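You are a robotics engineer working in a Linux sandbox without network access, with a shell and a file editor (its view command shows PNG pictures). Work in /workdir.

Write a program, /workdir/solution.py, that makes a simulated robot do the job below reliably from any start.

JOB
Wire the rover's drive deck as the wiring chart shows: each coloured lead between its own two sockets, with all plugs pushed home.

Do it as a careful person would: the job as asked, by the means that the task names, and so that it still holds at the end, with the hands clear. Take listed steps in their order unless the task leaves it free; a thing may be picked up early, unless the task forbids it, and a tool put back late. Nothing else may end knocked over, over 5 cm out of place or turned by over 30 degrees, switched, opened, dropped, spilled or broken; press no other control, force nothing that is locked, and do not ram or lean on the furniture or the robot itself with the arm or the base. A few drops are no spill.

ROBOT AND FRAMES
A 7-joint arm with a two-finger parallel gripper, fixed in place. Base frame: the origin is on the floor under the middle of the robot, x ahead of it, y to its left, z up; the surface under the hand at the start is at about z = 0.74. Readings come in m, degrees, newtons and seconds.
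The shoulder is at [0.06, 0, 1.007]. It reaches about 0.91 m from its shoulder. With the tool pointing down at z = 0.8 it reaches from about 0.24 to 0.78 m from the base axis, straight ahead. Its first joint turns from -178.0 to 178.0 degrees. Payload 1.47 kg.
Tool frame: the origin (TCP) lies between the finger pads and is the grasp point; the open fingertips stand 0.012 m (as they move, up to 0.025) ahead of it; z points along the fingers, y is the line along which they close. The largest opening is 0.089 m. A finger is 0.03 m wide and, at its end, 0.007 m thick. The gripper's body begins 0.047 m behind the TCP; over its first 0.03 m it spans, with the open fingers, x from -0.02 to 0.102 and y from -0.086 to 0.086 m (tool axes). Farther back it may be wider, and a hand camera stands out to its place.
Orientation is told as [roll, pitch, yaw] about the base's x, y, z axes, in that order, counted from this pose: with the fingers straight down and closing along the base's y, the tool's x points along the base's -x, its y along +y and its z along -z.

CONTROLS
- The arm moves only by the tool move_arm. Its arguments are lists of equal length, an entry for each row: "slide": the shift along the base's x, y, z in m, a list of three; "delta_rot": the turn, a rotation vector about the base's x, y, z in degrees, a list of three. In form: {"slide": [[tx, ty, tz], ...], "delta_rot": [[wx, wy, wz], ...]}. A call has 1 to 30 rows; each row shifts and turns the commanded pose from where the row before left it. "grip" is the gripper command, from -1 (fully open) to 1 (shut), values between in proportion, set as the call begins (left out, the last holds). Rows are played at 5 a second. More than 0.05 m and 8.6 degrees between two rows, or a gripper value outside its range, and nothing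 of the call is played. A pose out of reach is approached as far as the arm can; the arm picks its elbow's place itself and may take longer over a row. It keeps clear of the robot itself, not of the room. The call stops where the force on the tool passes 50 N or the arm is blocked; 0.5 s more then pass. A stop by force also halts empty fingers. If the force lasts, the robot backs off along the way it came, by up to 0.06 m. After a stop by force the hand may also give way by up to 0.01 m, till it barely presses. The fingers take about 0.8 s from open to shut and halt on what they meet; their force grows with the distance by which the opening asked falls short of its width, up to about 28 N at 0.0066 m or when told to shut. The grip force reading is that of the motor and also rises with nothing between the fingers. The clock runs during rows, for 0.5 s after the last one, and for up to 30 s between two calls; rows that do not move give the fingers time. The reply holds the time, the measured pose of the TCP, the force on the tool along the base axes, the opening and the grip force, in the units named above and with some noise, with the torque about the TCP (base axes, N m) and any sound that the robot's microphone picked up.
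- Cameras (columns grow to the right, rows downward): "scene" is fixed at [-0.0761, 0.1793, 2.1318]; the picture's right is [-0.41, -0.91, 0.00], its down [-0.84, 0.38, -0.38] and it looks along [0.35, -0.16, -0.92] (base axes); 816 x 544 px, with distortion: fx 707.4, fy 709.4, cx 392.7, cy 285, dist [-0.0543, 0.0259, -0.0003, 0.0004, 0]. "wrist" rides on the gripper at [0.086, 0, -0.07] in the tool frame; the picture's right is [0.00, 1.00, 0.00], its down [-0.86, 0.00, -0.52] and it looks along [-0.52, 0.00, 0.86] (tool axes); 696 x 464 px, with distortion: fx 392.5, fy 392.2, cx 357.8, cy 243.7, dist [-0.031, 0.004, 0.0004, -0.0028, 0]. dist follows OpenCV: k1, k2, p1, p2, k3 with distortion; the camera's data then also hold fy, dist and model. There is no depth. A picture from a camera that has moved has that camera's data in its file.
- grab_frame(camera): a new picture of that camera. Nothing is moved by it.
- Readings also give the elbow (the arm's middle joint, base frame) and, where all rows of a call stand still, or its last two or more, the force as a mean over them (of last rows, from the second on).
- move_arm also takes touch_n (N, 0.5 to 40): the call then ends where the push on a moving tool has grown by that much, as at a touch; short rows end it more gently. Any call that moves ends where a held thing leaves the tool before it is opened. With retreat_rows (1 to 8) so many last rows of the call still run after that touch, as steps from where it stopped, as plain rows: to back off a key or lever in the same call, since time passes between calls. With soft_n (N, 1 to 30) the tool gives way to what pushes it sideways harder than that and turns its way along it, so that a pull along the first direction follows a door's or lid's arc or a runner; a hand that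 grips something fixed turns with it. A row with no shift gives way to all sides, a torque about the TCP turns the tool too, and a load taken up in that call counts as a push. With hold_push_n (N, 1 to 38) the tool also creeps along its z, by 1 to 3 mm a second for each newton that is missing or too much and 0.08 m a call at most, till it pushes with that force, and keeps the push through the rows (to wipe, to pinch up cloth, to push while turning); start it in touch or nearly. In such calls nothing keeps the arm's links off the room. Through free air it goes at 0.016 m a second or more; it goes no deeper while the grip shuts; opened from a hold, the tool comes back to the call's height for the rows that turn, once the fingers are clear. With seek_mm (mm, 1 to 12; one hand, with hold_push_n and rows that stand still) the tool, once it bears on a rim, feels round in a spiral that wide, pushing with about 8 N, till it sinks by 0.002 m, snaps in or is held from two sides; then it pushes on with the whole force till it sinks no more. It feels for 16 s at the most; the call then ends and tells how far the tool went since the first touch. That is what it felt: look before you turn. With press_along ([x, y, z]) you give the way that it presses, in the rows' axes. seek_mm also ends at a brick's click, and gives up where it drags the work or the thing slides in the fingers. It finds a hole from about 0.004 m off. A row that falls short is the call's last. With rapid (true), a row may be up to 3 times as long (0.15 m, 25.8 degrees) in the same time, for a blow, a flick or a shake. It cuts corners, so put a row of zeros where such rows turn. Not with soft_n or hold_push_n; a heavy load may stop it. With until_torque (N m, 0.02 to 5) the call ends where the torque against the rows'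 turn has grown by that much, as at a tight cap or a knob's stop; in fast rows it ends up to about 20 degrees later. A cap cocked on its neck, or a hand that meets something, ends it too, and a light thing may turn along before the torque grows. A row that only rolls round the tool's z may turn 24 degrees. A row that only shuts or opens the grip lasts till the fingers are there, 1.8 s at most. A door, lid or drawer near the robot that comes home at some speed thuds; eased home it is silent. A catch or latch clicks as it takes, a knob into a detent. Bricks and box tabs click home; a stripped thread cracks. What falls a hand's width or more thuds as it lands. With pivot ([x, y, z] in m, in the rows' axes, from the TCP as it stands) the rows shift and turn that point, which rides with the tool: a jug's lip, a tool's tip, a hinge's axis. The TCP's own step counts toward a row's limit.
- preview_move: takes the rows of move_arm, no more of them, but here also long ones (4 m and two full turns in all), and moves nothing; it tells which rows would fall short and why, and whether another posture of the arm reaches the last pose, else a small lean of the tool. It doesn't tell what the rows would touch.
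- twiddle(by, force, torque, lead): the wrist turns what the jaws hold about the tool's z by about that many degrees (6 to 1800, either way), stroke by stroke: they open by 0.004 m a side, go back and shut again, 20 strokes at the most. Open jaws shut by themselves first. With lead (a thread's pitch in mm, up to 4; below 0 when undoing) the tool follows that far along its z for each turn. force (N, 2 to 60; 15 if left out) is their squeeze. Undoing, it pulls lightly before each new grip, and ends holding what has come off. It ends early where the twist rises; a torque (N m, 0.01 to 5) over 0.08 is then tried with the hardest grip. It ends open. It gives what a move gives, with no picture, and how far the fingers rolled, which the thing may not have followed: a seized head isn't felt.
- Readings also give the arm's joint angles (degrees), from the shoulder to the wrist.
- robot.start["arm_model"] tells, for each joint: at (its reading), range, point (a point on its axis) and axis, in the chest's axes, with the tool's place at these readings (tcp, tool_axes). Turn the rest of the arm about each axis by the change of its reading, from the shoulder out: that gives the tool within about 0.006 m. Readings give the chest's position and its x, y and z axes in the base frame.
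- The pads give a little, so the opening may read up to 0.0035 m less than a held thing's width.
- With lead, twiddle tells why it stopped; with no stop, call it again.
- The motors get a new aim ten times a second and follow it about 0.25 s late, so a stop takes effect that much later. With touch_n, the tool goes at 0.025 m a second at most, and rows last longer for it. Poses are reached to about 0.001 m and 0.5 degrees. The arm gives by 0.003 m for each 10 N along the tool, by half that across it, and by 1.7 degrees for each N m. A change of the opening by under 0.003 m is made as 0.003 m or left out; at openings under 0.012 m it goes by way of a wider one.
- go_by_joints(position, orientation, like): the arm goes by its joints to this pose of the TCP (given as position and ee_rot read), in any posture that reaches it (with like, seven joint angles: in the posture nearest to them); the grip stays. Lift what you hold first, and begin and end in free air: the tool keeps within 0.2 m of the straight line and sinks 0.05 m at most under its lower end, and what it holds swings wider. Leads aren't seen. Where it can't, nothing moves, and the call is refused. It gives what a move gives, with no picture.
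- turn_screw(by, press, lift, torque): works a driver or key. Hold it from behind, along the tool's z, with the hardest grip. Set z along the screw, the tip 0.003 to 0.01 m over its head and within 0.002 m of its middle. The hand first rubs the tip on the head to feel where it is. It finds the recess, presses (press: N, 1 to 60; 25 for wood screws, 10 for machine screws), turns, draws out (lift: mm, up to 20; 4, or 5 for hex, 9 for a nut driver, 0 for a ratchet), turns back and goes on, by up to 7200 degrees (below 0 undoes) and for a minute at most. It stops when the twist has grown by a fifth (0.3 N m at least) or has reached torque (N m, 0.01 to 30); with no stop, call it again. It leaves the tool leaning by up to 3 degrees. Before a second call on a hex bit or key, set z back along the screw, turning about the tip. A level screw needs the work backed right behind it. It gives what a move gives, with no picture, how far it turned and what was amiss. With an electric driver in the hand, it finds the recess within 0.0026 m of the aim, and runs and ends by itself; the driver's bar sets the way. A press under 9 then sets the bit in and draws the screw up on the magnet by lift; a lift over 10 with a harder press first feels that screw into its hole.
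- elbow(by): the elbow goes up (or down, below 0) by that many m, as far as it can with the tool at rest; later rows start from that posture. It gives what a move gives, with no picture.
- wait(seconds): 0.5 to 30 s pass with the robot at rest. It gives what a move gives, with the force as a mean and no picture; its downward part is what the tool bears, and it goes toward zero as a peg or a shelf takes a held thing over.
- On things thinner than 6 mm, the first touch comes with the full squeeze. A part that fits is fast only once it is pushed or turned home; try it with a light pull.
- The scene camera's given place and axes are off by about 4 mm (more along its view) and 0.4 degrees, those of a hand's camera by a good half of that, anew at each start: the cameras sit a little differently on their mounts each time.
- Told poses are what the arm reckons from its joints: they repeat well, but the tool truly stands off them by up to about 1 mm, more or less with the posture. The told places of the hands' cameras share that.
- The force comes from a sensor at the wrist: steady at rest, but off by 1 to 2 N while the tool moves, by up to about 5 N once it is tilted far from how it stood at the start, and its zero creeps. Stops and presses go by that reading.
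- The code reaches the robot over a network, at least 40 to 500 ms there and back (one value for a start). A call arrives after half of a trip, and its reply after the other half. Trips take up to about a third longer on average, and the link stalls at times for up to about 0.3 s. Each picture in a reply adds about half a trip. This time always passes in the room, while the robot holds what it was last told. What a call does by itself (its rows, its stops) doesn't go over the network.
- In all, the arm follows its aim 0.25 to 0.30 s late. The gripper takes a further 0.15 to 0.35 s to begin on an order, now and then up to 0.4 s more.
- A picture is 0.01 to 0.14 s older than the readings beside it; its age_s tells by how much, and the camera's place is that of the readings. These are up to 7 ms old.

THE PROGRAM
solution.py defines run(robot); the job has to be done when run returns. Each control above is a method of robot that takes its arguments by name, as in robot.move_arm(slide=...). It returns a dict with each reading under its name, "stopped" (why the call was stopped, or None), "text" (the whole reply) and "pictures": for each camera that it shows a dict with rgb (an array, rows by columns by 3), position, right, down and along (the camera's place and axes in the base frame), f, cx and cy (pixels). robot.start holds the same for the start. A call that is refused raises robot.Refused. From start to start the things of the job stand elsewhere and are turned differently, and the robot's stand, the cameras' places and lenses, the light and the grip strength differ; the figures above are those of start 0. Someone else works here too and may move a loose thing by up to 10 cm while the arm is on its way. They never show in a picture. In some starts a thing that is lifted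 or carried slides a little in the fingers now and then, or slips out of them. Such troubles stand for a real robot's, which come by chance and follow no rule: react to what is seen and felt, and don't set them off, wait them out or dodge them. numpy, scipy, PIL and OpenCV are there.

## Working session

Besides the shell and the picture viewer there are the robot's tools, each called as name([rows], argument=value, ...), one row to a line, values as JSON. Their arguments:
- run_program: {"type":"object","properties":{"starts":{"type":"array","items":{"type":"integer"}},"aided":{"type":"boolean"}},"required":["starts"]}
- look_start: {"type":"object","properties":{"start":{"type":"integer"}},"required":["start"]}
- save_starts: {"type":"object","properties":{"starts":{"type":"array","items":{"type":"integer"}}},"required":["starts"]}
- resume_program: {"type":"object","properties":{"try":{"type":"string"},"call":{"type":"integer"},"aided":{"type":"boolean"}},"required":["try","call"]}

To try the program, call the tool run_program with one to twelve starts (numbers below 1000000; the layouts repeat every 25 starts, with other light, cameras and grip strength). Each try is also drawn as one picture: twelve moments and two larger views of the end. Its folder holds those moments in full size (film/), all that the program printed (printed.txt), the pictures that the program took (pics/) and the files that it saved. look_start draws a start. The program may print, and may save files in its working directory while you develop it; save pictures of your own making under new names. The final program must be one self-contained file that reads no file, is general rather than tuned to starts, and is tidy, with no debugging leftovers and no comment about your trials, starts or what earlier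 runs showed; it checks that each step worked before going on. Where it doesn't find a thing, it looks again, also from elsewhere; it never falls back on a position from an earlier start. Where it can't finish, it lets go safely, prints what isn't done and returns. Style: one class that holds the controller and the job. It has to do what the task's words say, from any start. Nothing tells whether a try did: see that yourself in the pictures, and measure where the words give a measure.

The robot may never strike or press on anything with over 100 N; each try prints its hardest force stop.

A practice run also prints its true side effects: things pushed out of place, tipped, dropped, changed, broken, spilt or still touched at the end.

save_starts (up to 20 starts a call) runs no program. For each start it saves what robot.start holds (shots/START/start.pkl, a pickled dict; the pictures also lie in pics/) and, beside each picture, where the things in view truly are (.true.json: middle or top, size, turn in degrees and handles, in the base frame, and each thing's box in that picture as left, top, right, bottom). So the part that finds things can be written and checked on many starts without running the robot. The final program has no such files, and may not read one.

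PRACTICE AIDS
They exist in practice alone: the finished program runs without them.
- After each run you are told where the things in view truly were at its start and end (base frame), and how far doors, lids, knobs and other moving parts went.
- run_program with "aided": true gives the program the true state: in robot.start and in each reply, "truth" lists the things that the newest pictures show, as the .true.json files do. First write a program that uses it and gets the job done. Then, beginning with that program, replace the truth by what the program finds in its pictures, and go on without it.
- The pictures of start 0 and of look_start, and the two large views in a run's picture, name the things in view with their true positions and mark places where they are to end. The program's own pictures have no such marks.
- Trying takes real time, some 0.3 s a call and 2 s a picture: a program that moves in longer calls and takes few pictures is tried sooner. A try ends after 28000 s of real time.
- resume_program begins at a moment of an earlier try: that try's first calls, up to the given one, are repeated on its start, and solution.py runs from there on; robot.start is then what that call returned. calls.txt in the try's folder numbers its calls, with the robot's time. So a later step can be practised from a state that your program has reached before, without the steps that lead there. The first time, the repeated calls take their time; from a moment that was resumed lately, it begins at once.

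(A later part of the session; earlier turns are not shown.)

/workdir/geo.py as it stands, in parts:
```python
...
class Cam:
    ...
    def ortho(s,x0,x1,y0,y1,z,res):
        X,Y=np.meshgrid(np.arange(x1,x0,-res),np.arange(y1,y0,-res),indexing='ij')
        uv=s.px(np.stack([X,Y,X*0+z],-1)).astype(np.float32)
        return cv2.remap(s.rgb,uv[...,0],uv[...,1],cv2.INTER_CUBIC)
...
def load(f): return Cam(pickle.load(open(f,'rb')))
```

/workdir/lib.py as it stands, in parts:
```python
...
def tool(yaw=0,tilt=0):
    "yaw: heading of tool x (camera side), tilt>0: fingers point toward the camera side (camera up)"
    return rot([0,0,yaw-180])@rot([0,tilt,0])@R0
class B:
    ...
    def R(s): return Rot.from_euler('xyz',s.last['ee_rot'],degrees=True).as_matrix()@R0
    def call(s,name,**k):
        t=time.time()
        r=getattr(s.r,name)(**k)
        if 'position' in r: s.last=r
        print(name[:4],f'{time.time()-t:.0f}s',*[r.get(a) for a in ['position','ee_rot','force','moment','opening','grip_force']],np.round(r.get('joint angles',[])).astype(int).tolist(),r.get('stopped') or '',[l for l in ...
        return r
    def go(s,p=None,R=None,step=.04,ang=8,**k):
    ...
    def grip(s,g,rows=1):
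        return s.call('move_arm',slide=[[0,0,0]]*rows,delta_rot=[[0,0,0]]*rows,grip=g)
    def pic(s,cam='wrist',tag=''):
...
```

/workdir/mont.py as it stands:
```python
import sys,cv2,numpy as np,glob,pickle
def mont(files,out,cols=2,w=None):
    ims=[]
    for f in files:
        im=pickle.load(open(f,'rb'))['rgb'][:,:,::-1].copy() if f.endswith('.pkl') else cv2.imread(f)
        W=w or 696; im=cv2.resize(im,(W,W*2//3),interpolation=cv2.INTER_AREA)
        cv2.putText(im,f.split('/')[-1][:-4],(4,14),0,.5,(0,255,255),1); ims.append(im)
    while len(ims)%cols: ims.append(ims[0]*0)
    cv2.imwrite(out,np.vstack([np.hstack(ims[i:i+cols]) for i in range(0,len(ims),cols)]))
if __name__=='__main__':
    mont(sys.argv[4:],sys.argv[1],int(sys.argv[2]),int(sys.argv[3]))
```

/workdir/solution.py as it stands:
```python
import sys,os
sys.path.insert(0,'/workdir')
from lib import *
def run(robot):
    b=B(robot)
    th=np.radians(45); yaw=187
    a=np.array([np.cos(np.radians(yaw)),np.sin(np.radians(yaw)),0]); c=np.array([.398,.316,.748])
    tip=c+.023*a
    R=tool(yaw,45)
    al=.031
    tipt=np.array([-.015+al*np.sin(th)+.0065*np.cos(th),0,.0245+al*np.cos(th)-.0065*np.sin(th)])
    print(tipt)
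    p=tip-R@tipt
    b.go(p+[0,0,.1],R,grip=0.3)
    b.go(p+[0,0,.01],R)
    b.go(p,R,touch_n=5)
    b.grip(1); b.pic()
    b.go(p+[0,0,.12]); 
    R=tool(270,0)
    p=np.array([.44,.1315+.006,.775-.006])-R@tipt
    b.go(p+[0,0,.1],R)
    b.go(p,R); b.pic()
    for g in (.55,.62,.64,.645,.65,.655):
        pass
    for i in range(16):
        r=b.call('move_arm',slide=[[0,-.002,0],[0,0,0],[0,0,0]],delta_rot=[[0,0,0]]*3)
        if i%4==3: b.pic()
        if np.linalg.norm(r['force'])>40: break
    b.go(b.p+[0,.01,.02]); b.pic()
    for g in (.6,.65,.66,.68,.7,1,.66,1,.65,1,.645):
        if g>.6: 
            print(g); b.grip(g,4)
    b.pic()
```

```bash
cd /workdir; R=$(ls -d runs/* | tail -1); cat $R/printed.txt | cut -c1-150; python3 mont.py v/a.png 3 500 $R/p0{1,2,4,5,6,7}_*.pkl
```

```text
[0.0115165  0.         0.04182412]
move 1s [0.4146, 0.3176, 0.8709] [0.4, 44.9, 7.4] [-0.2, 0.2, 0.3] [-0.03, -0.05, 0.04] 0.0312 0.0 [32, 41, 1, 78, 18, 102, -158]  
move 1s [0.4107, 0.3183, 0.7786] [-0.4, 45.2, 6.8] [-0.7, 1.5, 0.1] [-0.16, -0.08, 0.19] 0.0312 0.0 [33, 49, 0, 80, 18, 93, -160]  
move 1s [0.4136, 0.3176, 0.7695] [0.4, 44.7, 6.9] [-0.1, 1.6, 0.2] [-0.17, -0.03, 0.18] 0.0312 0.1 [33, 49, 0, 81, 18, 91, -161]  
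move 2s [0.4131, 0.3175, 0.7691] [-0.3, 44.7, 6.4] [-0.4, 1.2, 0.4] [-0.14, -0.08, 0.15] 0.0159 27.8 [33, 49, 0, 81, 18, 91, -160]  
pic 1 wrist  [([0.398, 0.316, 0.748], -84.0, 90), ([0.669, 0.351, 0.748], -83.0, 90)]
move 3s [0.4123, 0.3179, 0.8895] [-0.4, 44.7, 6.4] [-1.0, 1.0, -0.7] [-0.12, -0.05, 0.12] 0.0159 28.1 [32, 39, 0, 78, 18, 104, -156]  
move 6s [0.4364, 0.1738, 0.9081] [4.4, 6.2, 78.4] [0.2, -0.3, -0.4] [0.04, 0.02, -0.01] 0.0159 28.4 [-34, 108, 125, 119, -84, 135, -175]  
move 2s [0.4343, 0.1732, 0.9035] [4.4, 6.2, 78.8] [0.0, -0.1, -0.1] [0.01, 0.01, 0.0] 0.0159 28.3 [-26, 118, 134, 119, -92, 146, -175]  
pic 2 wrist  [([0.433, 0.175, 0.878], -12.0, 52), ([0.575, 0.319, 0.756], -58.0, 49)]
move 2s [0.4348, 0.1718, 0.9035] [4.4, 6.2, 78.8] [-0.1, 0.0, -0.3] [-0.01, -0.02, 0.01] 0.0159 27.7 [-29, 116, 131, 119, -90, 143, -175]  
move 2s [0.4346, 0.1696, 0.9046] [4.4, 6.2, 78.8] [-0.2, -0.1, -0.2] [0.01, -0.03, -0.01] 0.0159 27.9 [-27, 118, 134, 120, -91, 146, -175]  
move 2s [0.4339, 0.1683, 0.9043] [4.4, 6.2, 78.8] [0.3, 0.4, -0.5] [-0.07, 0.05, 0.0] 0.0159 28.0 [-27, 118, 134, 120, -91, 146, -175]  
move 2s [0.4336, 0.1658, 0.9043] [4.4, 6.2, 78.8] [0.1, 0.2, -0.3] [-0.03, 0.02, 0.0] 0.0159 27.7 [-28, 118, 134, 120, -91, 146, -175]  
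pic 3 wrist  [([0.432, 0.168, 0.879], -12.0, 52), ([0.573, 0.316, 0.755], -57.0, 52)]
move 2s [0.4335, 0.1637, 0.9042] [4.4, 6.2, 78.8] [0.2, 0.0, -0.4] [-0.01, 0.04, 0.0] 0.0159 27.5 [-28, 118, 134, 120, -91, 146, -176]  
move 2s [0.4328, 0.1621, 0.9041] [4.4, 6.2, 78.3] [0.4, 0.4, -0.2] [-0.06, 0.06, 0.0] 0.0159 28.4 [-28, 118, 134, 120, -91, 146, -175]  
move 2s [0.4326, 0.16, 0.9051] [4.4, 6.2, 78.3] [0.0, 0.0, -0.2] [0.0, 0.01, 0.0] 0.0159 27.5 [-28, 118, 134, 120, -90, 146, -175]  
move 1s [0.4326, 0.1599, 0.9051] [4.4, 6.2, 78.3] [0.0, -0.1, -0.2] [0.01, 0.01, 0.0] 0.0159 28.1 [-29, 118, 134, 120, -90, 146, -175]  
pic 4 wrist  [([0.431, 0.162, 0.88], -13.0, 52), ([0.569, 0.314, 0.755], -54.0, 52)]
move 2s [0.4318, 0.1585, 0.905] [4.4, 6.2, 78.3] [0.3, -0.2, 0.0] [0.03, 0.05, -0.01] 0.0159 28.0 [-29, 118, 134, 121, -90, 146, -175]  
move 2s [0.4327, 0.1563, 0.9048] [4.4, 6.2, 78.3] [0.0, -0.1, 0.1] [0.02, 0.01, 0.01] 0.0159 27.8 [-29, 118, 134, 121, -90, 146, -175]  
move 2s [0.4322, 0.1549, 0.9049] [4.4, 6.2, 78.3] [0.1, -0.1, -0.4] [0.0, 0.03, 0.0] 0.0159 27.8 [-29, 118, 134, 121, -90, 146, -175]  
move 2s [0.4317, 0.1523, 0.9048] [4.4, 6.2, 78.3] [0.3, -0.2, -0.4] [0.02, 0.07, -0.01] 0.0159 27.8 [-30, 118, 134, 121, -90, 146, -176]  
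pic 5 wrist  [([0.43, 0.154, 0.879], -12.0, 52), ([0.565, 0.311, 0.755], -52.0, 53)]
move 2s [0.4311, 0.1509, 0.9059] [4.4, 6.2, 78.3] [-0.1, 0.2, -0.2] [-0.02, -0.01, 0.01] 0.0159 27.7 [-30, 118, 134, 121, -90, 146, -175]  
move 2s [0.4308, 0.1487, 0.9056] [4.4, 6.2, 78.3] [0.0, 0.2, -0.6] [-0.03, 0.01, 0.0] 0.0159 28.0 [-30, 118, 134, 122, -90, 146, -176]  
move 1s [0.4307, 0.1487, 0.9056] [4.4, 6.2, 78.3] [0.1, 0.3, -0.6] [-0.04, 0.02, 0.0] 0.0159 27.6 [-30, 118, 134, 122, -90, 146, -176]  
move 2s [0.43, 0.1473, 0.9057] [4.4, 6.2, 77.8] [0.1, 0.2, -0.4] [-0.04, 0.01, 0.0] 0.0159 27.7 [-30, 118, 134, 122, -89, 146, -175]  
pic 6 wrist  [([0.429, 0.149, 0.88], -13.0, 52), ([0.561, 0.308, 0.755], -50.0, 53)]
move 1s [0.4306, 0.1575, 0.9254] [4.5, 6.3, 77.8] [-0.4, 0.3, -0.6] [-0.04, -0.04, 0.0] 0.0159 27.5 [-31, 112, 132, 119, -85, 143, -173]  
pic 7 wrist  [([0.429, 0.159, 0.9], -13.0, 52), ([0.552, 0.302, 0.757], -50.0, 43)]
0.65
move 3s [0.4304, 0.157, 0.9258] [4.4, 6.2, 78.1] [0.0, 0.3, -0.1] [-0.03, 0.0, 0.0] 0.0153 0.1 [-31, 112, 132, 119, -85, 143, -174]  ['heard: thud']
0.66
move 1s [0.4304, 0.157, 0.9258] [4.4, 6.2, 78.1] [-0.1, 0.2, -0.2] [-0.03, -0.01, 0.0] 0.0153 0.0 [-31, 112, 132, 119, -85, 143, -174]  
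0.68
move 1s [0.4304, 0.157, 0.9258] [4.4, 6.2, 78.1] [0.1, 0.3, -0.2] [-0.04, 0.03, -0.01] 0.0153 0.1 [-31, 112, 132, 119, -85, 143, -174]  
0.7
move 1s [0.4304, 0.157, 0.9258] [4.4, 6.2, 78.1] [0.0, 0.3, -0.2] [-0.05, 0.01, 0.0] 0.012 0.0 [-31, 112, 132, 119, -85, 143, -174]  
1
move 1s [0.4304, 0.157, 0.9258] [4.4, 6.2, 78.1] [0.0, 0.3, -0.2] [-0.05, 0.01, 0.0] 0.0 21.6 [-31, 112, 132, 119, -85, 143, -174]  
0.66
move 1s [0.4304, 0.157, 0.9258] [4.4, 6.2, 78.1] [0.1, 0.3, -0.1] [-0.04, 0.01, 0.0] 0.0147 0.0 [-31, 112, 132, 119, -85, 143, -174]  
1
move 1s [0.4304, 0.157, 0.9258] [4.4, 6.2, 78.1] [0.0, 0.3, -0.2] [-0.04, 0.01, 0.0] 0.0 22.8 [-31, 112, 132, 119, -85, 143, -174]  
0.65
move 1s [0.4304, 0.157, 0.9258] [4.4, 6.2, 78.1] [0.0, 0.3, -0.2] [-0.04, 0.01, -0.01] 0.0159 0.1 [-31, 112, 132, 119, -85, 143, -174]  
1
move 1s [0.4304, 0.157, 0.9258] [4.4, 6.2, 78.1] [0.0, 0.2, -0.2] [-0.03, 0.01, -0.01] 0.0 23.0 [-31, 112, 132, 119, -85, 143, -174]  
0.645
move 1s [0.4304, 0.157, 0.9258] [4.4, 6.2, 78.1] [0.1, 0.3, -0.2] [-0.04, 0.03, -0.01] 0.0159 0.2 [-31, 112, 132, 119, -85, 143, -174]  
pic 8 wrist  [([0.377, 0.129, 0.755], -12.0, 82), ([0.555, 0.312, 0.748], -70.0, 90)]
```

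View /workdir/v/a.png

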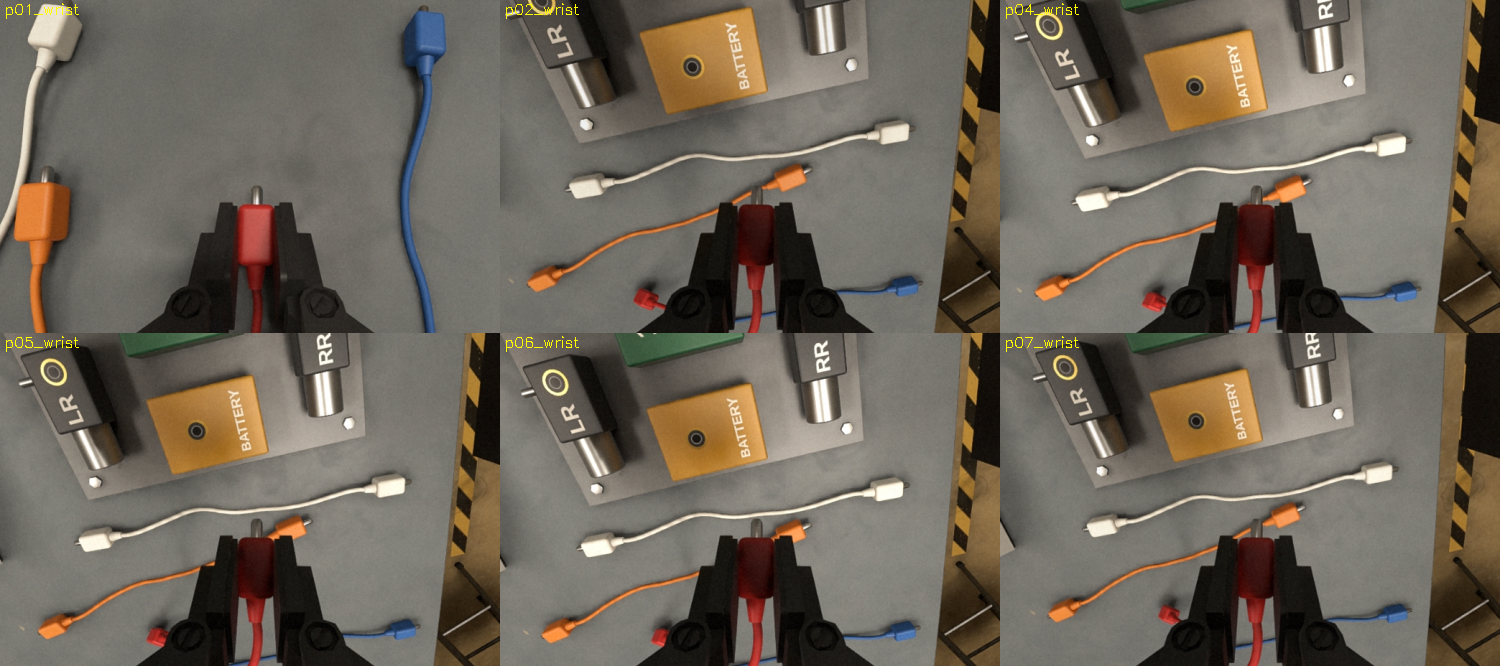

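```bash
cd /workdir; python3 - <<'E'
s=open('solution.py').read()
s=s[:s.index("    R=tool(270,0)")]+'''    R=tool(175,0)
    p=np.array([.481+.006,.108,.775-.006])-R@tipt
    b.go(p+[0,0,.1],R)
    b.go(p,R); b.pic()
    for i in range(14):
        r=b.call('move_arm',slide=[[-.002,0,0],[0,0,0],[0,0,0]],delta_rot=[[0,0,0]]*3)
        if i%3==2: b.pic()
        if np.linalg.norm(r['force'])>40: break
    b.go(b.p+[.01,0,.02]); b.pic()
    for g in (.72,1,.7,1,.69,1,.68,1,.67,1,.66,1):
        print(g); b.grip(g,4)
    b.pic()
'''
open('solution.py','w').write(s)
E
```

```text
(no output)
```

run_program(starts=[10], aided=true)

```text
start 10: the program ran to its end; ended at 50 s after 42 calls; force stops 0; side effects: none; picture: runs/007_start10/film.png
truly, at the start (base frame, m): red lead middle [0.534, 0.334, 0.744]; red plug middle [0.398, 0.316, 0.748], turned -83.0 degrees; red plug middle [0.669, 0.351, 0.748], turned -83.0 degrees; yellow lead middle [0.538, -0.353, 0.744]; yellow plug middle [0.402, -0.368, 0.748], turned -87.0 degrees; yellow plug middle [0.674, -0.335, 0.748], turned -83.0 degrees; blue lead middle [0.422, 0.393, 0.744]; blue plug middle [0.285, 0.395, 0.748], turned -91.0 degrees; blue plug middle [0.559, 0.391, 0.748], turned -91.0 degrees; white lead middle [0.44, 0.188, 0.744]; white plug middle [0.303, 0.194, 0.748], turned -93.0 degrees; white plug middle [0.577, 0.182, 0.748], turned -93.0 degrees; green lead middle [0.453, -0.295, 0.744]; green plug middle [0.317, -0.306, 0.748], turned -86.0 degrees; green plug middle [0.59, -0.284, 0.748], turned -86.0 degrees; orange lead middle [0.534, 0.244, 0.744]
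truly, at the end (base frame, m): red lead middle [0.585, 0.141, 0.77]; red plug middle [0.481, 0.096, 0.781], turned -180.0 degrees; red plug middle [0.61, 0.259, 0.752], turned -43.0 degrees; yellow lead middle [0.538, -0.353, 0.744]; yellow plug middle [0.402, -0.368, 0.748], turned -87.0 degrees; yellow plug middle [0.674, -0.335, 0.748], turned -83.0 degrees; blue lead middle [0.422, 0.393, 0.744]; blue plug middle [0.285, 0.395, 0.748], turned -91.0 degrees; blue plug middle [0.559, 0.391, 0.748], turned -91.0 degrees; white lead middle [0.44, 0.188, 0.744]; white plug middle [0.303, 0.194, 0.748], turned -93.0 degrees; white plug middle [0.577, 0.182, 0.748], turned -93.0 degrees; green lead middle [0.453, -0.295, 0.744]; green plug middle [0.317, -0.306, 0.748], turned -86.0 degrees; green plug middle [0.59, -0.284, 0.748], turned -86.0 degrees; orange lead middle [0.535, 0.238, 0.744]
] [0.4, -0.5, -4.9] [3.1, -0.6, 6.7] [0.04, -0.05, 0.01] 0.0159 27.8 [24, 8, -9, 136, 2, 36, -163]  
move 2s [0.4792, 0.1081, 0.8149] [0.4, -0.5, -4.9] [3.1, -0.6, 6.6] [0.03, -0.06, 0.0] 0.0159 27.5 [24, 7, -9, 136, 2, 36, -162]  
pic 6 wrist  [([0.483, 0.108, 0.789], -95.0, 49), ([0.608, 0.255, 0.753], -30.0, 73)]
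move 2s [0.4762, 0.1081, 0.8151] [0.4, -0.5, -5.0] [2.9, -0.9, 6.8] [0.0, -0.02, 0.0] 0.0159 27.9 [24, 7, -9, 137, 2, 36, -162]  
move 2s [0.4748, 0.1081, 0.8148] [0.4, -0.5, -4.9] [3.1, -0.4, 6.7] [-0.01, -0.04, 0.01] 0.0159 27.5 [24, 7, -9, 137, 2, 36, -162]  
move 1s [0.4807, 0.1077, 0.8303] [0.2, 0.2, -4.9] [0.5, -0.1, -0.7] [0.01, 0.09, 0.0] 0.0159 28.3 [23, 6, -9, 135, 2, 39, -162]  
pic 7 wrist  [([0.485, 0.107, 0.805], -95.0, 49), ([0.609, 0.256, 0.752], -45.0, 72)]
0.72
move 2s [0.4807, 0.1076, 0.8305] [0.2, 0.1, -4.9] [0.4, 0.3, -0.8] [-0.04, 0.07, -0.01] 0.0159 17.4 [23, 6, -9, 135, 2, 39, -162]  
1
move 1s [0.4807, 0.1076, 0.8305] [0.2, 0.2, -4.9] [0.4, 0.2, -0.7] [-0.03, 0.07, -0.01] 0.0159 27.7 [23, 6, -9, 135, 2, 39, -162]  
0.7
move 2s [0.4807, 0.1076, 0.8305] [0.2, 0.2, -4.9] [0.4, 0.2, -0.8] [-0.03, 0.06, -0.01] 0.0159 17.5 [23, 6, -9, 135, 2, 39, -162]  
1
move 1s [0.4807, 0.1076, 0.8304] [0.2, 0.2, -4.9] [0.4, 0.2, -0.7] [-0.03, 0.07, -0.01] 0.0159 27.9 [23, 6, -9, 135, 2, 39, -162]  
0.69
move 2s [0.4807, 0.1076, 0.8304] [0.2, 0.2, -4.9] [0.4, 0.2, -0.7] [-0.03, 0.07, -0.01] 0.0159 17.7 [23, 6, -9, 135, 2, 39, -162]  
1
move 2s [0.4807, 0.1076, 0.8303] [0.2, 0.2, -4.9] [0.4, 0.3, -0.8] [-0.04, 0.07, -0.01] 0.0159 27.9 [23, 6, -9, 135, 2, 39, -162]  
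0.68
move 2s [0.4807, 0.1076, 0.8303] [0.2, 0.2, -4.9] [0.4, 0.2, -0.7] [-0.03, 0.07, -0.01] 0.0159 16.2 [23, 6, -9, 135, 2, 39, -162]  
1
move 1s [0.4807, 0.1076, 0.8302] [0.2, 0.2, -4.9] [0.5, 0.3, -0.7] [-0.03, 0.08, -0.01] 0.0159 27.6 [23, 6, -9, 135, 2, 39, -162]  
0.67
move 3s [0.4807, 0.1076, 0.8303] [0.2, 0.2, -4.9] [0.4, 0.2, -0.6] [-0.03, 0.07, -0.01] 0.0153 0.1 [23, 6, -9, 135, 2, 39, -162]  
1
move 2s [0.4807, 0.1076, 0.8302] [0.2, 0.2, -4.9] [0.5, 0.3, -0.7] [-0.04, 0.07, -0.01] 0.0 22.7 [23, 6, -9, 135, 2, 39, -162]  
0.66
move 1s [0.4807, 0.1076, 0.8302] [0.2, 0.2, -4.9] [0.5, 0.2, -0.7] [-0.03, 0.08, -0.01] 0.0147 0.0 [23, 6, -9, 135, 2, 39, -162]  
1
move 1s [0.4807, 0.1076, 0.8302] [0.2, 0.2, -4.9] [0.4, 0.2, -0.7] [-0.03, 0.07, -0.01] 0.0 22.6 [23, 6, -9, 135, 2, 39, -162]  
pic 8 wrist  [([0.481, 0.096, 0.781], -180.0, 96), ([0.61, 0.259, 0.752], -43.0, 77)]
```

```bash
cd /workdir; R=$(ls -d runs/* | tail -1); sed -n 9,32p $R/printed.txt | cut -c1-150; python3 mont.py v/a.png 3 500 $R/p0{2,3,4,5,6,7}_*.pkl
```

```text
move 3s [0.4987, 0.108, 0.8103] [-0.1, 0.1, -4.9] [0.2, -0.1, -0.1] [0.03, 0.04, -0.01] 0.0159 27.8 [23, 11, -10, 132, 3, 37, -164]  
pic 2 wrist  [([0.502, 0.107, 0.784], -95.0, 49), ([0.606, 0.253, 0.753], -17.0, 73)]
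move 3s [0.4969, 0.1081, 0.8099] [-0.1, 0.2, -4.9] [0.0, -0.2, -0.5] [0.03, 0.0, -0.01] 0.0159 27.7 [23, 11, -9, 132, 3, 37, -163]  
move 2s [0.4965, 0.1077, 0.8104] [0.0, -0.3, -4.9] [4.0, 1.0, -1.2] [0.0, -0.12, -0.03] 0.0159 27.9 [23, 11, -10, 133, 3, 36, -163]  
move 1s [0.4962, 0.1077, 0.8111] [0.0, -0.6, -4.9] [6.0, 0.2, -1.4] [0.02, -0.18, -0.01] 0.0159 28.9 [24, 10, -10, 133, 3, 36, -163]  
pic 3 wrist  [([0.501, 0.107, 0.785], -95.0, 49), ([0.608, 0.255, 0.753], -29.0, 73)]
move 2s [0.4959, 0.1077, 0.8114] [0.1, -1.0, -5.0] [9.3, -0.2, -3.3] [0.0, -0.34, -0.01] 0.0159 27.7 [24, 10, -10, 134, 2, 36, -163]  
move 2s [0.4958, 0.1076, 0.813] [0.2, -1.4, -5.0] [11.5, 0.2, -2.1] [0.04, -0.49, -0.02] 0.0159 27.7 [24, 10, -10, 134, 2, 35, -163]  
move 2s [0.4906, 0.1077, 0.8149] [0.4, -0.4, -5.0] [3.2, -1.1, 6.4] [0.02, -0.02, 0.0] 0.0159 27.8 [23, 9, -9, 134, 3, 36, -163]  
pic 4 wrist  [([0.495, 0.108, 0.789], -95.0, 49), ([0.608, 0.255, 0.753], -30.0, 73)]
move 2s [0.4883, 0.1081, 0.815] [0.4, -0.4, -5.0] [3.3, -0.4, 6.3] [0.03, -0.02, 0.0] 0.0159 27.7 [24, 9, -9, 134, 3, 36, -163]  
move 2s [0.4867, 0.1078, 0.815] [0.4, -0.5, -5.0] [3.3, -0.8, 6.3] [0.08, 0.0, 0.0] 0.0159 27.9 [24, 8, -9, 135, 3, 36, -163]  
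move 2s [0.4844, 0.1082, 0.8148] [0.4, -0.5, -4.9] [3.0, -0.9, 6.2] [0.07, -0.02, 0.0] 0.0159 27.8 [24, 8, -9, 135, 3, 36, -163]  
pic 5 wrist  [([0.489, 0.108, 0.789], -95.0, 49), ([0.608, 0.255, 0.753], -29.0, 73)]
move 2s [0.4828, 0.1082, 0.815] [0.4, -0.5, -4.9] [2.9, -0.6, 6.3] [0.1, -0.05, 0.0] 0.0159 28.3 [24, 8, -9, 136, 3, 36, -163]  
move 2s [0.4809, 0.1082, 0.815] [0.4, -0.5, -4.9] [3.1, -0.6, 6.7] [0.04, -0.05, 0.01] 0.0159 27.8 [24, 8, -9, 136, 2, 36, -163]  
move 2s [0.4792, 0.1081, 0.8149] [0.4, -0.5, -4.9] [3.1, -0.6, 6.6] [0.03, -0.06, 0.0] 0.0159 27.5 [24, 7, -9, 136, 2, 36, -162]  
pic 6 wrist  [([0.483, 0.108, 0.789], -95.0, 49), ([0.608, 0.255, 0.753], -30.0, 73)]
move 2s [0.4762, 0.1081, 0.8151] [0.4, -0.5, -5.0] [2.9, -0.9, 6.8] [0.0, -0.02, 0.0] 0.0159 27.9 [24, 7, -9, 137, 2, 36, -162]  
move 2s [0.4748, 0.1081, 0.8148] [0.4, -0.5, -4.9] [3.1, -0.4, 6.7] [-0.01, -0.04, 0.01] 0.0159 27.5 [24, 7, -9, 137, 2, 36, -162]  
move 1s [0.4807, 0.1077, 0.8303] [0.2, 0.2, -4.9] [0.5, -0.1, -0.7] [0.01, 0.09, 0.0] 0.0159 28.3 [23, 6, -9, 135, 2, 39, -162]  
pic 7 wrist  [([0.485, 0.107, 0.805], -95.0, 49), ([0.609, 0.256, 0.752], -45.0, 72)]
0.72
move 2s [0.4807, 0.1076, 0.8305] [0.2, 0.1, -4.9] [0.4, 0.3, -0.8] [-0.04, 0.07, -0.01] 0.0159 17.4 [23, 6, -9, 135, 2, 39, -162]  
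```

View /workdir/v/a.png

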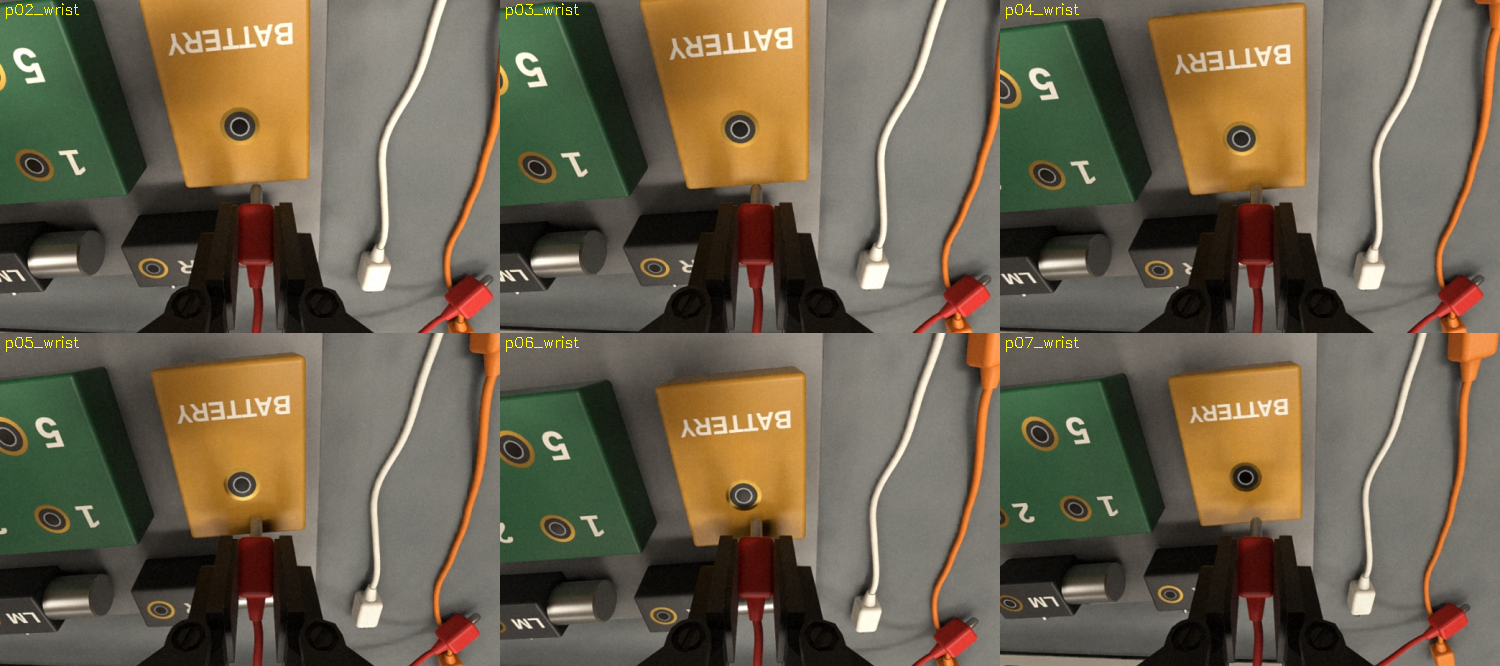

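```bash
cd /workdir; cat runs/007_start10/calls.txt | head -10; cat > solution.py <<'E'
import sys,os
sys.path.insert(0,'/workdir')
from lib import *
def run(robot):
    b=B(robot)
    b.go(b.p+[0,0,-.007]); b.grip(.71,3)
    for i in range(16):
        r=b.call('move_arm',slide=[[-.002,0,-.0003],[0,0,0],[0,0,0]],delta_rot=[[0,0,0]]*3)
        if i%2==1: b.pic()
        if np.linalg.norm(r['force'])>40: break
    b.go(b.p+[.01,0,.02]); b.pic()
E
```

```text
1 1.8 s move_arm
2 3.1 s move_arm
3 4.1 s move_arm
4 5.6 s move_arm
5 5.7 s grab_frame
6 7.2 s move_arm
7 9.1 s move_arm
8 10.3 s move_arm
9 10.4 s grab_frame
10 11.8 s move_arm
```

resume_program(try="007_start10", call=9, aided=true)

```text
start 10: the program ran to its end; ended at 36 s after 28 calls; force stops 0; side effects: drive red lead a is still touched; picture: runs/008_start10/film.png
truly, at the start (base frame, m): red lead middle [0.534, 0.334, 0.744]; red plug middle [0.398, 0.316, 0.748], turned -83.0 degrees; red plug middle [0.669, 0.351, 0.748], turned -83.0 degrees; yellow lead middle [0.538, -0.353, 0.744]; yellow plug middle [0.402, -0.368, 0.748], turned -87.0 degrees; yellow plug middle [0.674, -0.335, 0.748], turned -83.0 degrees; blue lead middle [0.422, 0.393, 0.744]; blue plug middle [0.285, 0.395, 0.748], turned -91.0 degrees; blue plug middle [0.559, 0.391, 0.748], turned -91.0 degrees; white lead middle [0.44, 0.188, 0.744]; white plug middle [0.303, 0.194, 0.748], turned -93.0 degrees; white plug middle [0.577, 0.182, 0.748], turned -93.0 degrees; green lead middle [0.453, -0.295, 0.744]; green plug middle [0.317, -0.306, 0.748], turned -86.0 degrees; green plug middle [0.59, -0.284, 0.748], turned -86.0 degrees; orange lead middle [0.534, 0.244, 0.744]
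truly, at the end (base frame, m): red lead middle [0.568, 0.159, 0.808]; red plug middle [0.489, 0.107, 0.793], turned -95.0 degrees; red plug middle [0.608, 0.256, 0.752], turned -45.0 degrees; yellow lead middle [0.538, -0.353, 0.744]; yellow plug middle [0.402, -0.368, 0.748], turned -87.0 degrees; yellow plug middle [0.674, -0.335, 0.748], turned -83.0 degrees; blue lead middle [0.422, 0.393, 0.744]; blue plug middle [0.285, 0.395, 0.748], turned -91.0 degrees; blue plug middle [0.559, 0.391, 0.748], turned -91.0 degrees; white lead middle [0.44, 0.188, 0.744]; white plug middle [0.303, 0.194, 0.748], turned -93.0 degrees; white plug middle [0.577, 0.182, 0.748], turned -93.0 degrees; green lead middle [0.453, -0.295, 0.744]; green plug middle [0.317, -0.306, 0.748], turned -86.0 degrees; green plug middle [0.59, -0.284, 0.748], turned -86.0 degrees; orange lead middle [0.535, 0.238, 0.744]
 [8.7, -0.8, -1.6] [-0.03, -0.31, -0.01] 0.0159 17.6 [23, 11, -9, 134, 3, 34, -163]  
pic 2 wrist  [([0.501, 0.108, 0.778], -95.0, 48), ([0.608, 0.255, 0.752], -29.0, 73)]
move 3s [0.4952, 0.1077, 0.8044] [0.4, -1.1, -5.0] [10.9, 0.0, -1.3] [0.03, -0.32, -0.02] 0.0159 17.8 [23, 11, -9, 134, 3, 34, -163]  
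move 4s [0.4941, 0.108, 0.8054] [0.3, -1.2, -5.0] [11.3, -1.2, 0.9] [0.01, -0.38, 0.0] 0.0159 16.9 [23, 11, -9, 134, 3, 34, -163]  
pic 3 wrist  [([0.499, 0.108, 0.779], -95.0, 43), ([0.609, 0.256, 0.752], -44.0, 71)]
move 4s [0.4927, 0.108, 0.8065] [0.4, -1.3, -5.0] [11.5, -1.2, 1.7] [0.04, -0.39, -0.01] 0.0159 17.3 [23, 10, -9, 135, 3, 34, -163]  
move 4s [0.4915, 0.1081, 0.8069] [0.4, -1.5, -5.0] [12.0, -1.6, 3.1] [0.03, -0.42, 0.0] 0.0159 17.1 [24, 10, -9, 135, 3, 34, -163]  
pic 4 wrist  [([0.498, 0.108, 0.781], -95.0, 38), ([0.608, 0.256, 0.752], -44.0, 71)]
move 4s [0.4896, 0.1085, 0.8064] [0.5, -1.5, -4.9] [11.2, -0.5, 3.7] [-0.01, -0.45, 0.01] 0.0159 17.1 [24, 10, -9, 135, 3, 34, -163]  
move 4s [0.4885, 0.1087, 0.8071] [0.5, -1.6, -4.8] [12.9, 0.5, 4.2] [0.0, -0.51, 0.05] 0.0159 17.2 [24, 9, -9, 136, 3, 33, -163]  
pic 5 wrist  [([0.496, 0.108, 0.781], -94.0, 32), ([0.608, 0.256, 0.752], -44.0, 71)]
move 4s [0.4872, 0.109, 0.8076] [0.5, -1.7, -4.8] [13.0, -0.4, 5.6] [0.0, -0.5, 0.07] 0.0159 17.5 [24, 9, -9, 136, 2, 33, -163]  
move 5s [0.4856, 0.1091, 0.8085] [0.5, -1.8, -4.8] [13.1, -0.3, 7.1] [0.0, -0.49, 0.08] 0.0159 17.5 [24, 9, -9, 136, 2, 33, -162]  
pic 6 wrist  [([0.494, 0.109, 0.782], -94.0, 26), ([0.609, 0.256, 0.752], -44.0, 71)]
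move 4s [0.4841, 0.1094, 0.8091] [0.5, -1.8, -4.8] [12.9, -0.1, 8.2] [-0.08, -0.45, 0.08] 0.0159 17.8 [24, 8, -9, 137, 2, 33, -162]  
move 4s [0.4816, 0.1098, 0.8094] [0.5, -1.8, -4.7] [11.4, 0.0, 10.3] [-0.04, -0.46, 0.09] 0.0165 17.1 [24, 8, -9, 137, 2, 33, -162]  
pic 7 wrist  [([0.492, 0.109, 0.784], -94.0, 18), ([0.608, 0.256, 0.752], -44.0, 71)]
move 3s [0.4794, 0.1098, 0.8098] [0.5, -1.8, -4.8] [10.2, 0.3, 12.1] [-0.02, -0.45, 0.06] 0.0159 17.6 [24, 8, -9, 138, 2, 33, -162]  
move 4s [0.4774, 0.1098, 0.8098] [0.5, -1.8, -4.8] [9.8, 0.3, 12.5] [-0.03, -0.46, 0.05] 0.0159 17.4 [24, 7, -9, 138, 2, 33, -162]  
pic 8 wrist  [([0.489, 0.109, 0.785], -95.0, 10), ([0.608, 0.256, 0.752], -44.0, 71)]
move 3s [0.4762, 0.1081, 0.8179] [0.1, 0.4, -4.8] [0.3, -0.3, -0.8] [0.06, 0.04, 0.0] 0.0159 17.8 [23, 7, -9, 136, 2, 37, -162]  
pic 9 wrist  [([0.489, 0.107, 0.793], -95.0, 5), ([0.608, 0.256, 0.752], -46.0, 71)]
```

```bash
cd /workdir; R=$(ls -d runs/* | tail -1); head -14 $R/printed.txt | cut -c1-130; python3 mont.py v/a.png 3 500 $R/p0{2,4,5,6,8,9}_*.pkl
```

```text
move 5s [0.4988, 0.1075, 0.8031] [-0.1, 0.2, -4.9] [0.1, -0.3, -0.4] [0.04, 0.03, -0.01] 0.0159 27.9 [23, 12, -9, 132, 3, 36, -164
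move 3s [0.4985, 0.1076, 0.803] [0.1, 0.3, -4.8] [0.2, -0.2, -0.5] [0.02, 0.03, 0.01] 0.0159 17.3 [23, 12, -9, 132, 4, 36, -164]  
move 3s [0.4974, 0.1076, 0.8032] [0.1, 0.3, -4.8] [0.0, -0.3, -0.5] [0.04, 0.01, 0.0] 0.0159 17.2 [23, 12, -9, 132, 4, 36, -164]  
move 3s [0.4966, 0.1079, 0.8036] [0.1, -0.1, -4.8] [3.2, -0.2, -1.1] [-0.01, -0.05, -0.01] 0.0159 17.2 [23, 12, -9, 133, 3, 36, -1
pic 1 wrist  [([0.501, 0.108, 0.778], -95.0, 49), ([0.608, 0.255, 0.752], -29.0, 73)]
move 3s [0.4964, 0.1079, 0.8037] [0.2, -0.4, -4.9] [5.7, -0.3, -1.6] [0.01, -0.18, 0.0] 0.0159 17.0 [23, 12, -9, 133, 3, 35, -164]
move 3s [0.4961, 0.1078, 0.8038] [0.2, -0.8, -5.0] [8.7, -0.8, -1.6] [-0.03, -0.31, -0.01] 0.0159 17.6 [23, 11, -9, 134, 3, 34, -1
pic 2 wrist  [([0.501, 0.108, 0.778], -95.0, 48), ([0.608, 0.255, 0.752], -29.0, 73)]
move 3s [0.4952, 0.1077, 0.8044] [0.4, -1.1, -5.0] [10.9, 0.0, -1.3] [0.03, -0.32, -0.02] 0.0159 17.8 [23, 11, -9, 134, 3, 34, -16
move 4s [0.4941, 0.108, 0.8054] [0.3, -1.2, -5.0] [11.3, -1.2, 0.9] [0.01, -0.38, 0.0] 0.0159 16.9 [23, 11, -9, 134, 3, 34, -163] 
pic 3 wrist  [([0.499, 0.108, 0.779], -95.0, 43), ([0.609, 0.256, 0.752], -44.0, 71)]
move 4s [0.4927, 0.108, 0.8065] [0.4, -1.3, -5.0] [11.5, -1.2, 1.7] [0.04, -0.39, -0.01] 0.0159 17.3 [23, 10, -9, 135, 3, 34, -163
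move 4s [0.4915, 0.1081, 0.8069] [0.4, -1.5, -5.0] [12.0, -1.6, 3.1] [0.03, -0.42, 0.0] 0.0159 17.1 [24, 10, -9, 135, 3, 34, -163]
pic 4 wrist  [([0.498, 0.108, 0.781], -95.0, 38), ([0.608, 0.256, 0.752], -44.0, 71)]
```

View /workdir/v/a.png

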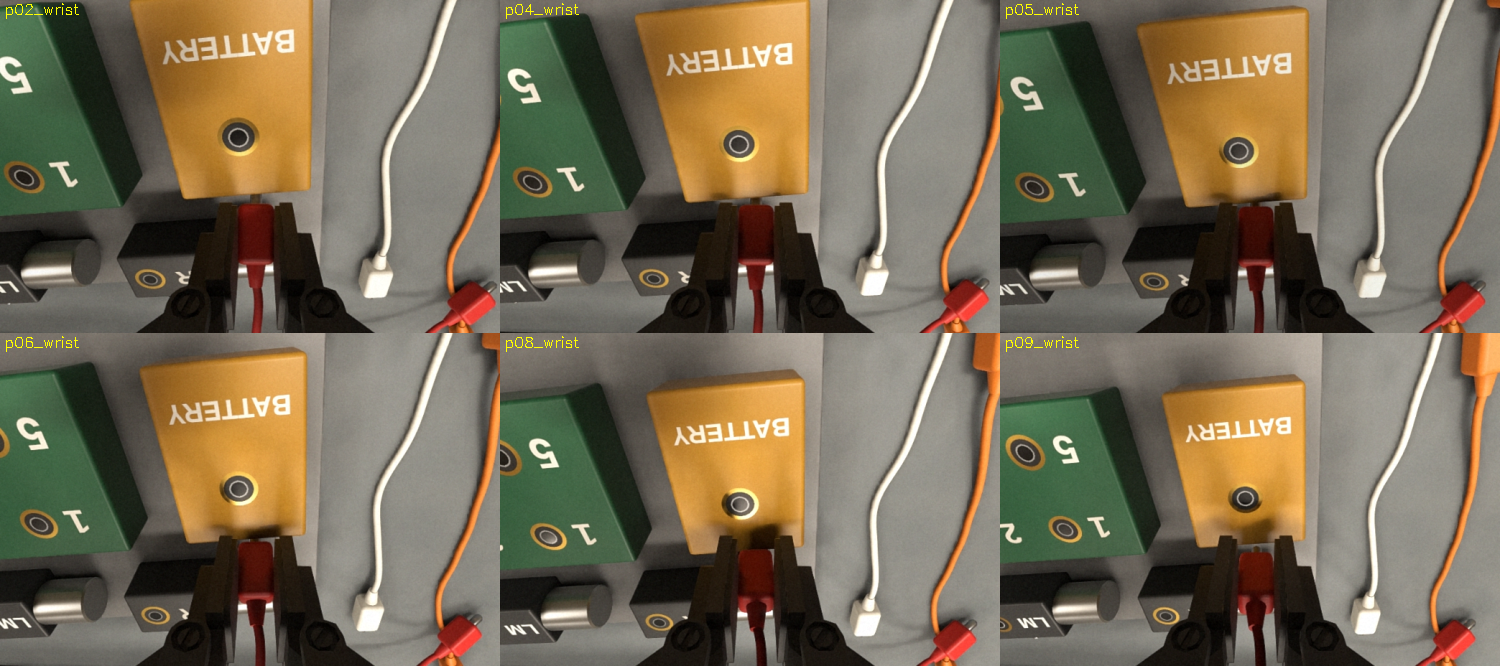

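```bash
cd /workdir; python3 - <<'E'
from geo import *
import json
tiles=[]
allp=[]
for i in range(25):
    d=pickle.load(open(f'shots/{i}/start.pkl','rb'))
    c=Cam(d['pictures']['scene'])
    im=c.ortho(.1,.85,-.65,.6,.74,.0035).copy()
    for x in (.2,.3,.4,.5,.6,.7): cv2.line(im,(0,int((.85-x)/.0035)),(8,int((.85-x)/.0035)),(255,255,0),1)
    cv2.drawMarker(im,(int(.65/.0035),int((.85-.442)/.0035)),(255,0,255),0,8)
    cv2.putText(im,str(i),(12,14),0,.5,(255,255,0),1); tiles.append(im)
    t=json.load(open(f'shots/{i}/pics/000_scene.true.json'))['things']
    allp+=[x['centre']+[x['yaw'],x['tilt']] for x in t if 'plug' in x['name']]
    m=d['arm_model']
    if i<3: print(m)
a=np.array(allp); print(a.min(0),a.max(0)); print(a[(a[:,2]!=.748)|(a[:,4]!=90)])
cv2.imwrite('v/a.png',np.vstack([np.hstack(tiles[5*k:5*k+5]) for k in range(5)])[:,:,::-1])
E
```

```text
{'at': [64.2, -33.69, -32.98, 137.2, -18.48, 72.87, -138.59], 'range': [[-175.0, 175.0], [-116.0, 118.0], [-175.0, 175.0], [-3.0, 181.0], [-175.0, 175.0], [-95.0, 178.0], [-175.0, 175.0]], 'point': [[0.06, 0.0, 0.0], [0.06, 0.0, 0.0], [-0.0108, -0.1463, 0.2438], [0.0309, -0.1258, 0.2682], [0.3088, 0.0868, 0.2377], [0.3088, 0.0868, 0.2377], [0.3658, 0.137, 0.1407]], 'axis': [[0.0, 0.0, 1.0], [-0.9003, 0.4353, 0.0], [-0.2415, -0.4994, 0.832], [-0.5581, 0.7729, 0.302], [0.7166, 0.6324, -0.2943], [-0.6619, 0.7496, -0.001], [0.0009, -0.0006, -1.0]], 'slides': [False, False, False, False, False, False, False], 'tcp': [0.366, 0.1369, -0.0091], 'tool_axes': [[-1.0, -0.0007, -0.0009], [-0.0007, 1.0, -0.0006], [0.0009, -0.0006, -1.0]]}
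{'at': [92.09, -43.68, -62.31, 120.74, -37.86, 84.57, -137.73], 'range': [[-175.0, 175.0], [-116.0, 118.0], [-175.0, 175.0], [-3.0, 181.0], [-175.0, 175.0], [-95.0, 178.0], [-175.0, 175.0]], 'point': [[0.06, 0.0, 0.0], [0.06, 0.0, 0.0], [0.0674, -0.2022, 0.2119], [0.1132, -0.1829, 0.2288], [0.4019, 0.0149, 0.2575], [0.4019, 0.0149, 0.2575], [0.4582, 0.0661, 0.1605]], 'axis': [[0.0, 0.0, 1.0], [-0.9993, -0.0364, 0.0], [0.0251, -0.6901, 0.7233], [-0.4878, 0.6231, 0.6115], [0.7371, 0.6692, -0.0939], [-0.6721, 0.7404, 0.0005], [0.0001, 0.0008, -1.0]], 'slides': [False, False, False, False, False, False, False], 'tcp': [0.4582, 0.0662, 0.0107], 'tool_axes': [[-1.0, 0.0007, -0.0001], [0.0007, 1.0, 0.0008], [0.0001, 0.0008, -1.0]]}
{'at': [94.32, -40.42, -60.32, 117.67, -34.4, 86.05, -136.07], 'range': [[-175.0, 175.0], [-116.0, 118.0], [-175.0, 175.0], [-3.0, 181.0], [-175.0, 175.0], [-95.0, 178.0], [-175.0, 175.0]], 'point': [[0.06, 0.0, 0.0], [0.06, 0.0, 0.0], [0.0743, -0.1894, 0.2231], [0.1183, -0.1662, 0.2399], [0.3982, 0.042, 0.28], [0.3982, 0.042, 0.28], [0.453, 0.0946, 0.183]], 'axis': [[0.0, 0.0, 1.0], [-0.9972, -0.0754, 0.0], [0.0489, -0.6465, 0.7614], [-0.5436, 0.6222, 0.5633], [0.7194, 0.6912, -0.0693], [-0.6929, 0.7211, -0.0003], [0.0, -0.0005, -1.0]], 'slides': [False, False, False, False, False, False, False], 'tcp': [0.453, 0.0945, 0.0332], 'tool_axes': [[-1.0, 0.0013, 0.0], [0.0013, 1.0, -0.0005], [0.0, -0.0005, -1.0]]}
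[   0.219   -0.522    0.748 -117.      89.   ] [  0.788   0.551   0.753 -61.     95.   ]
[[ 4.92e-01  1.50e-01  7.53e-01 -8.00e+01  9.50e+01]
 [ 3.24e-01 -4.28e-01  7.48e-01 -6.10e+01  8.90e+01]
 [ 3.00e-01  1.21e-01  7.48e-01 -6.30e+01  8.90e+01]
 [ 3.26e-01  6.00e-02  7.48e-01 -7.60e+01  8.90e+01]
 [ 3.31e-01  1.77e-01  7.48e-01 -6.90e+01  8.90e+01]]
```

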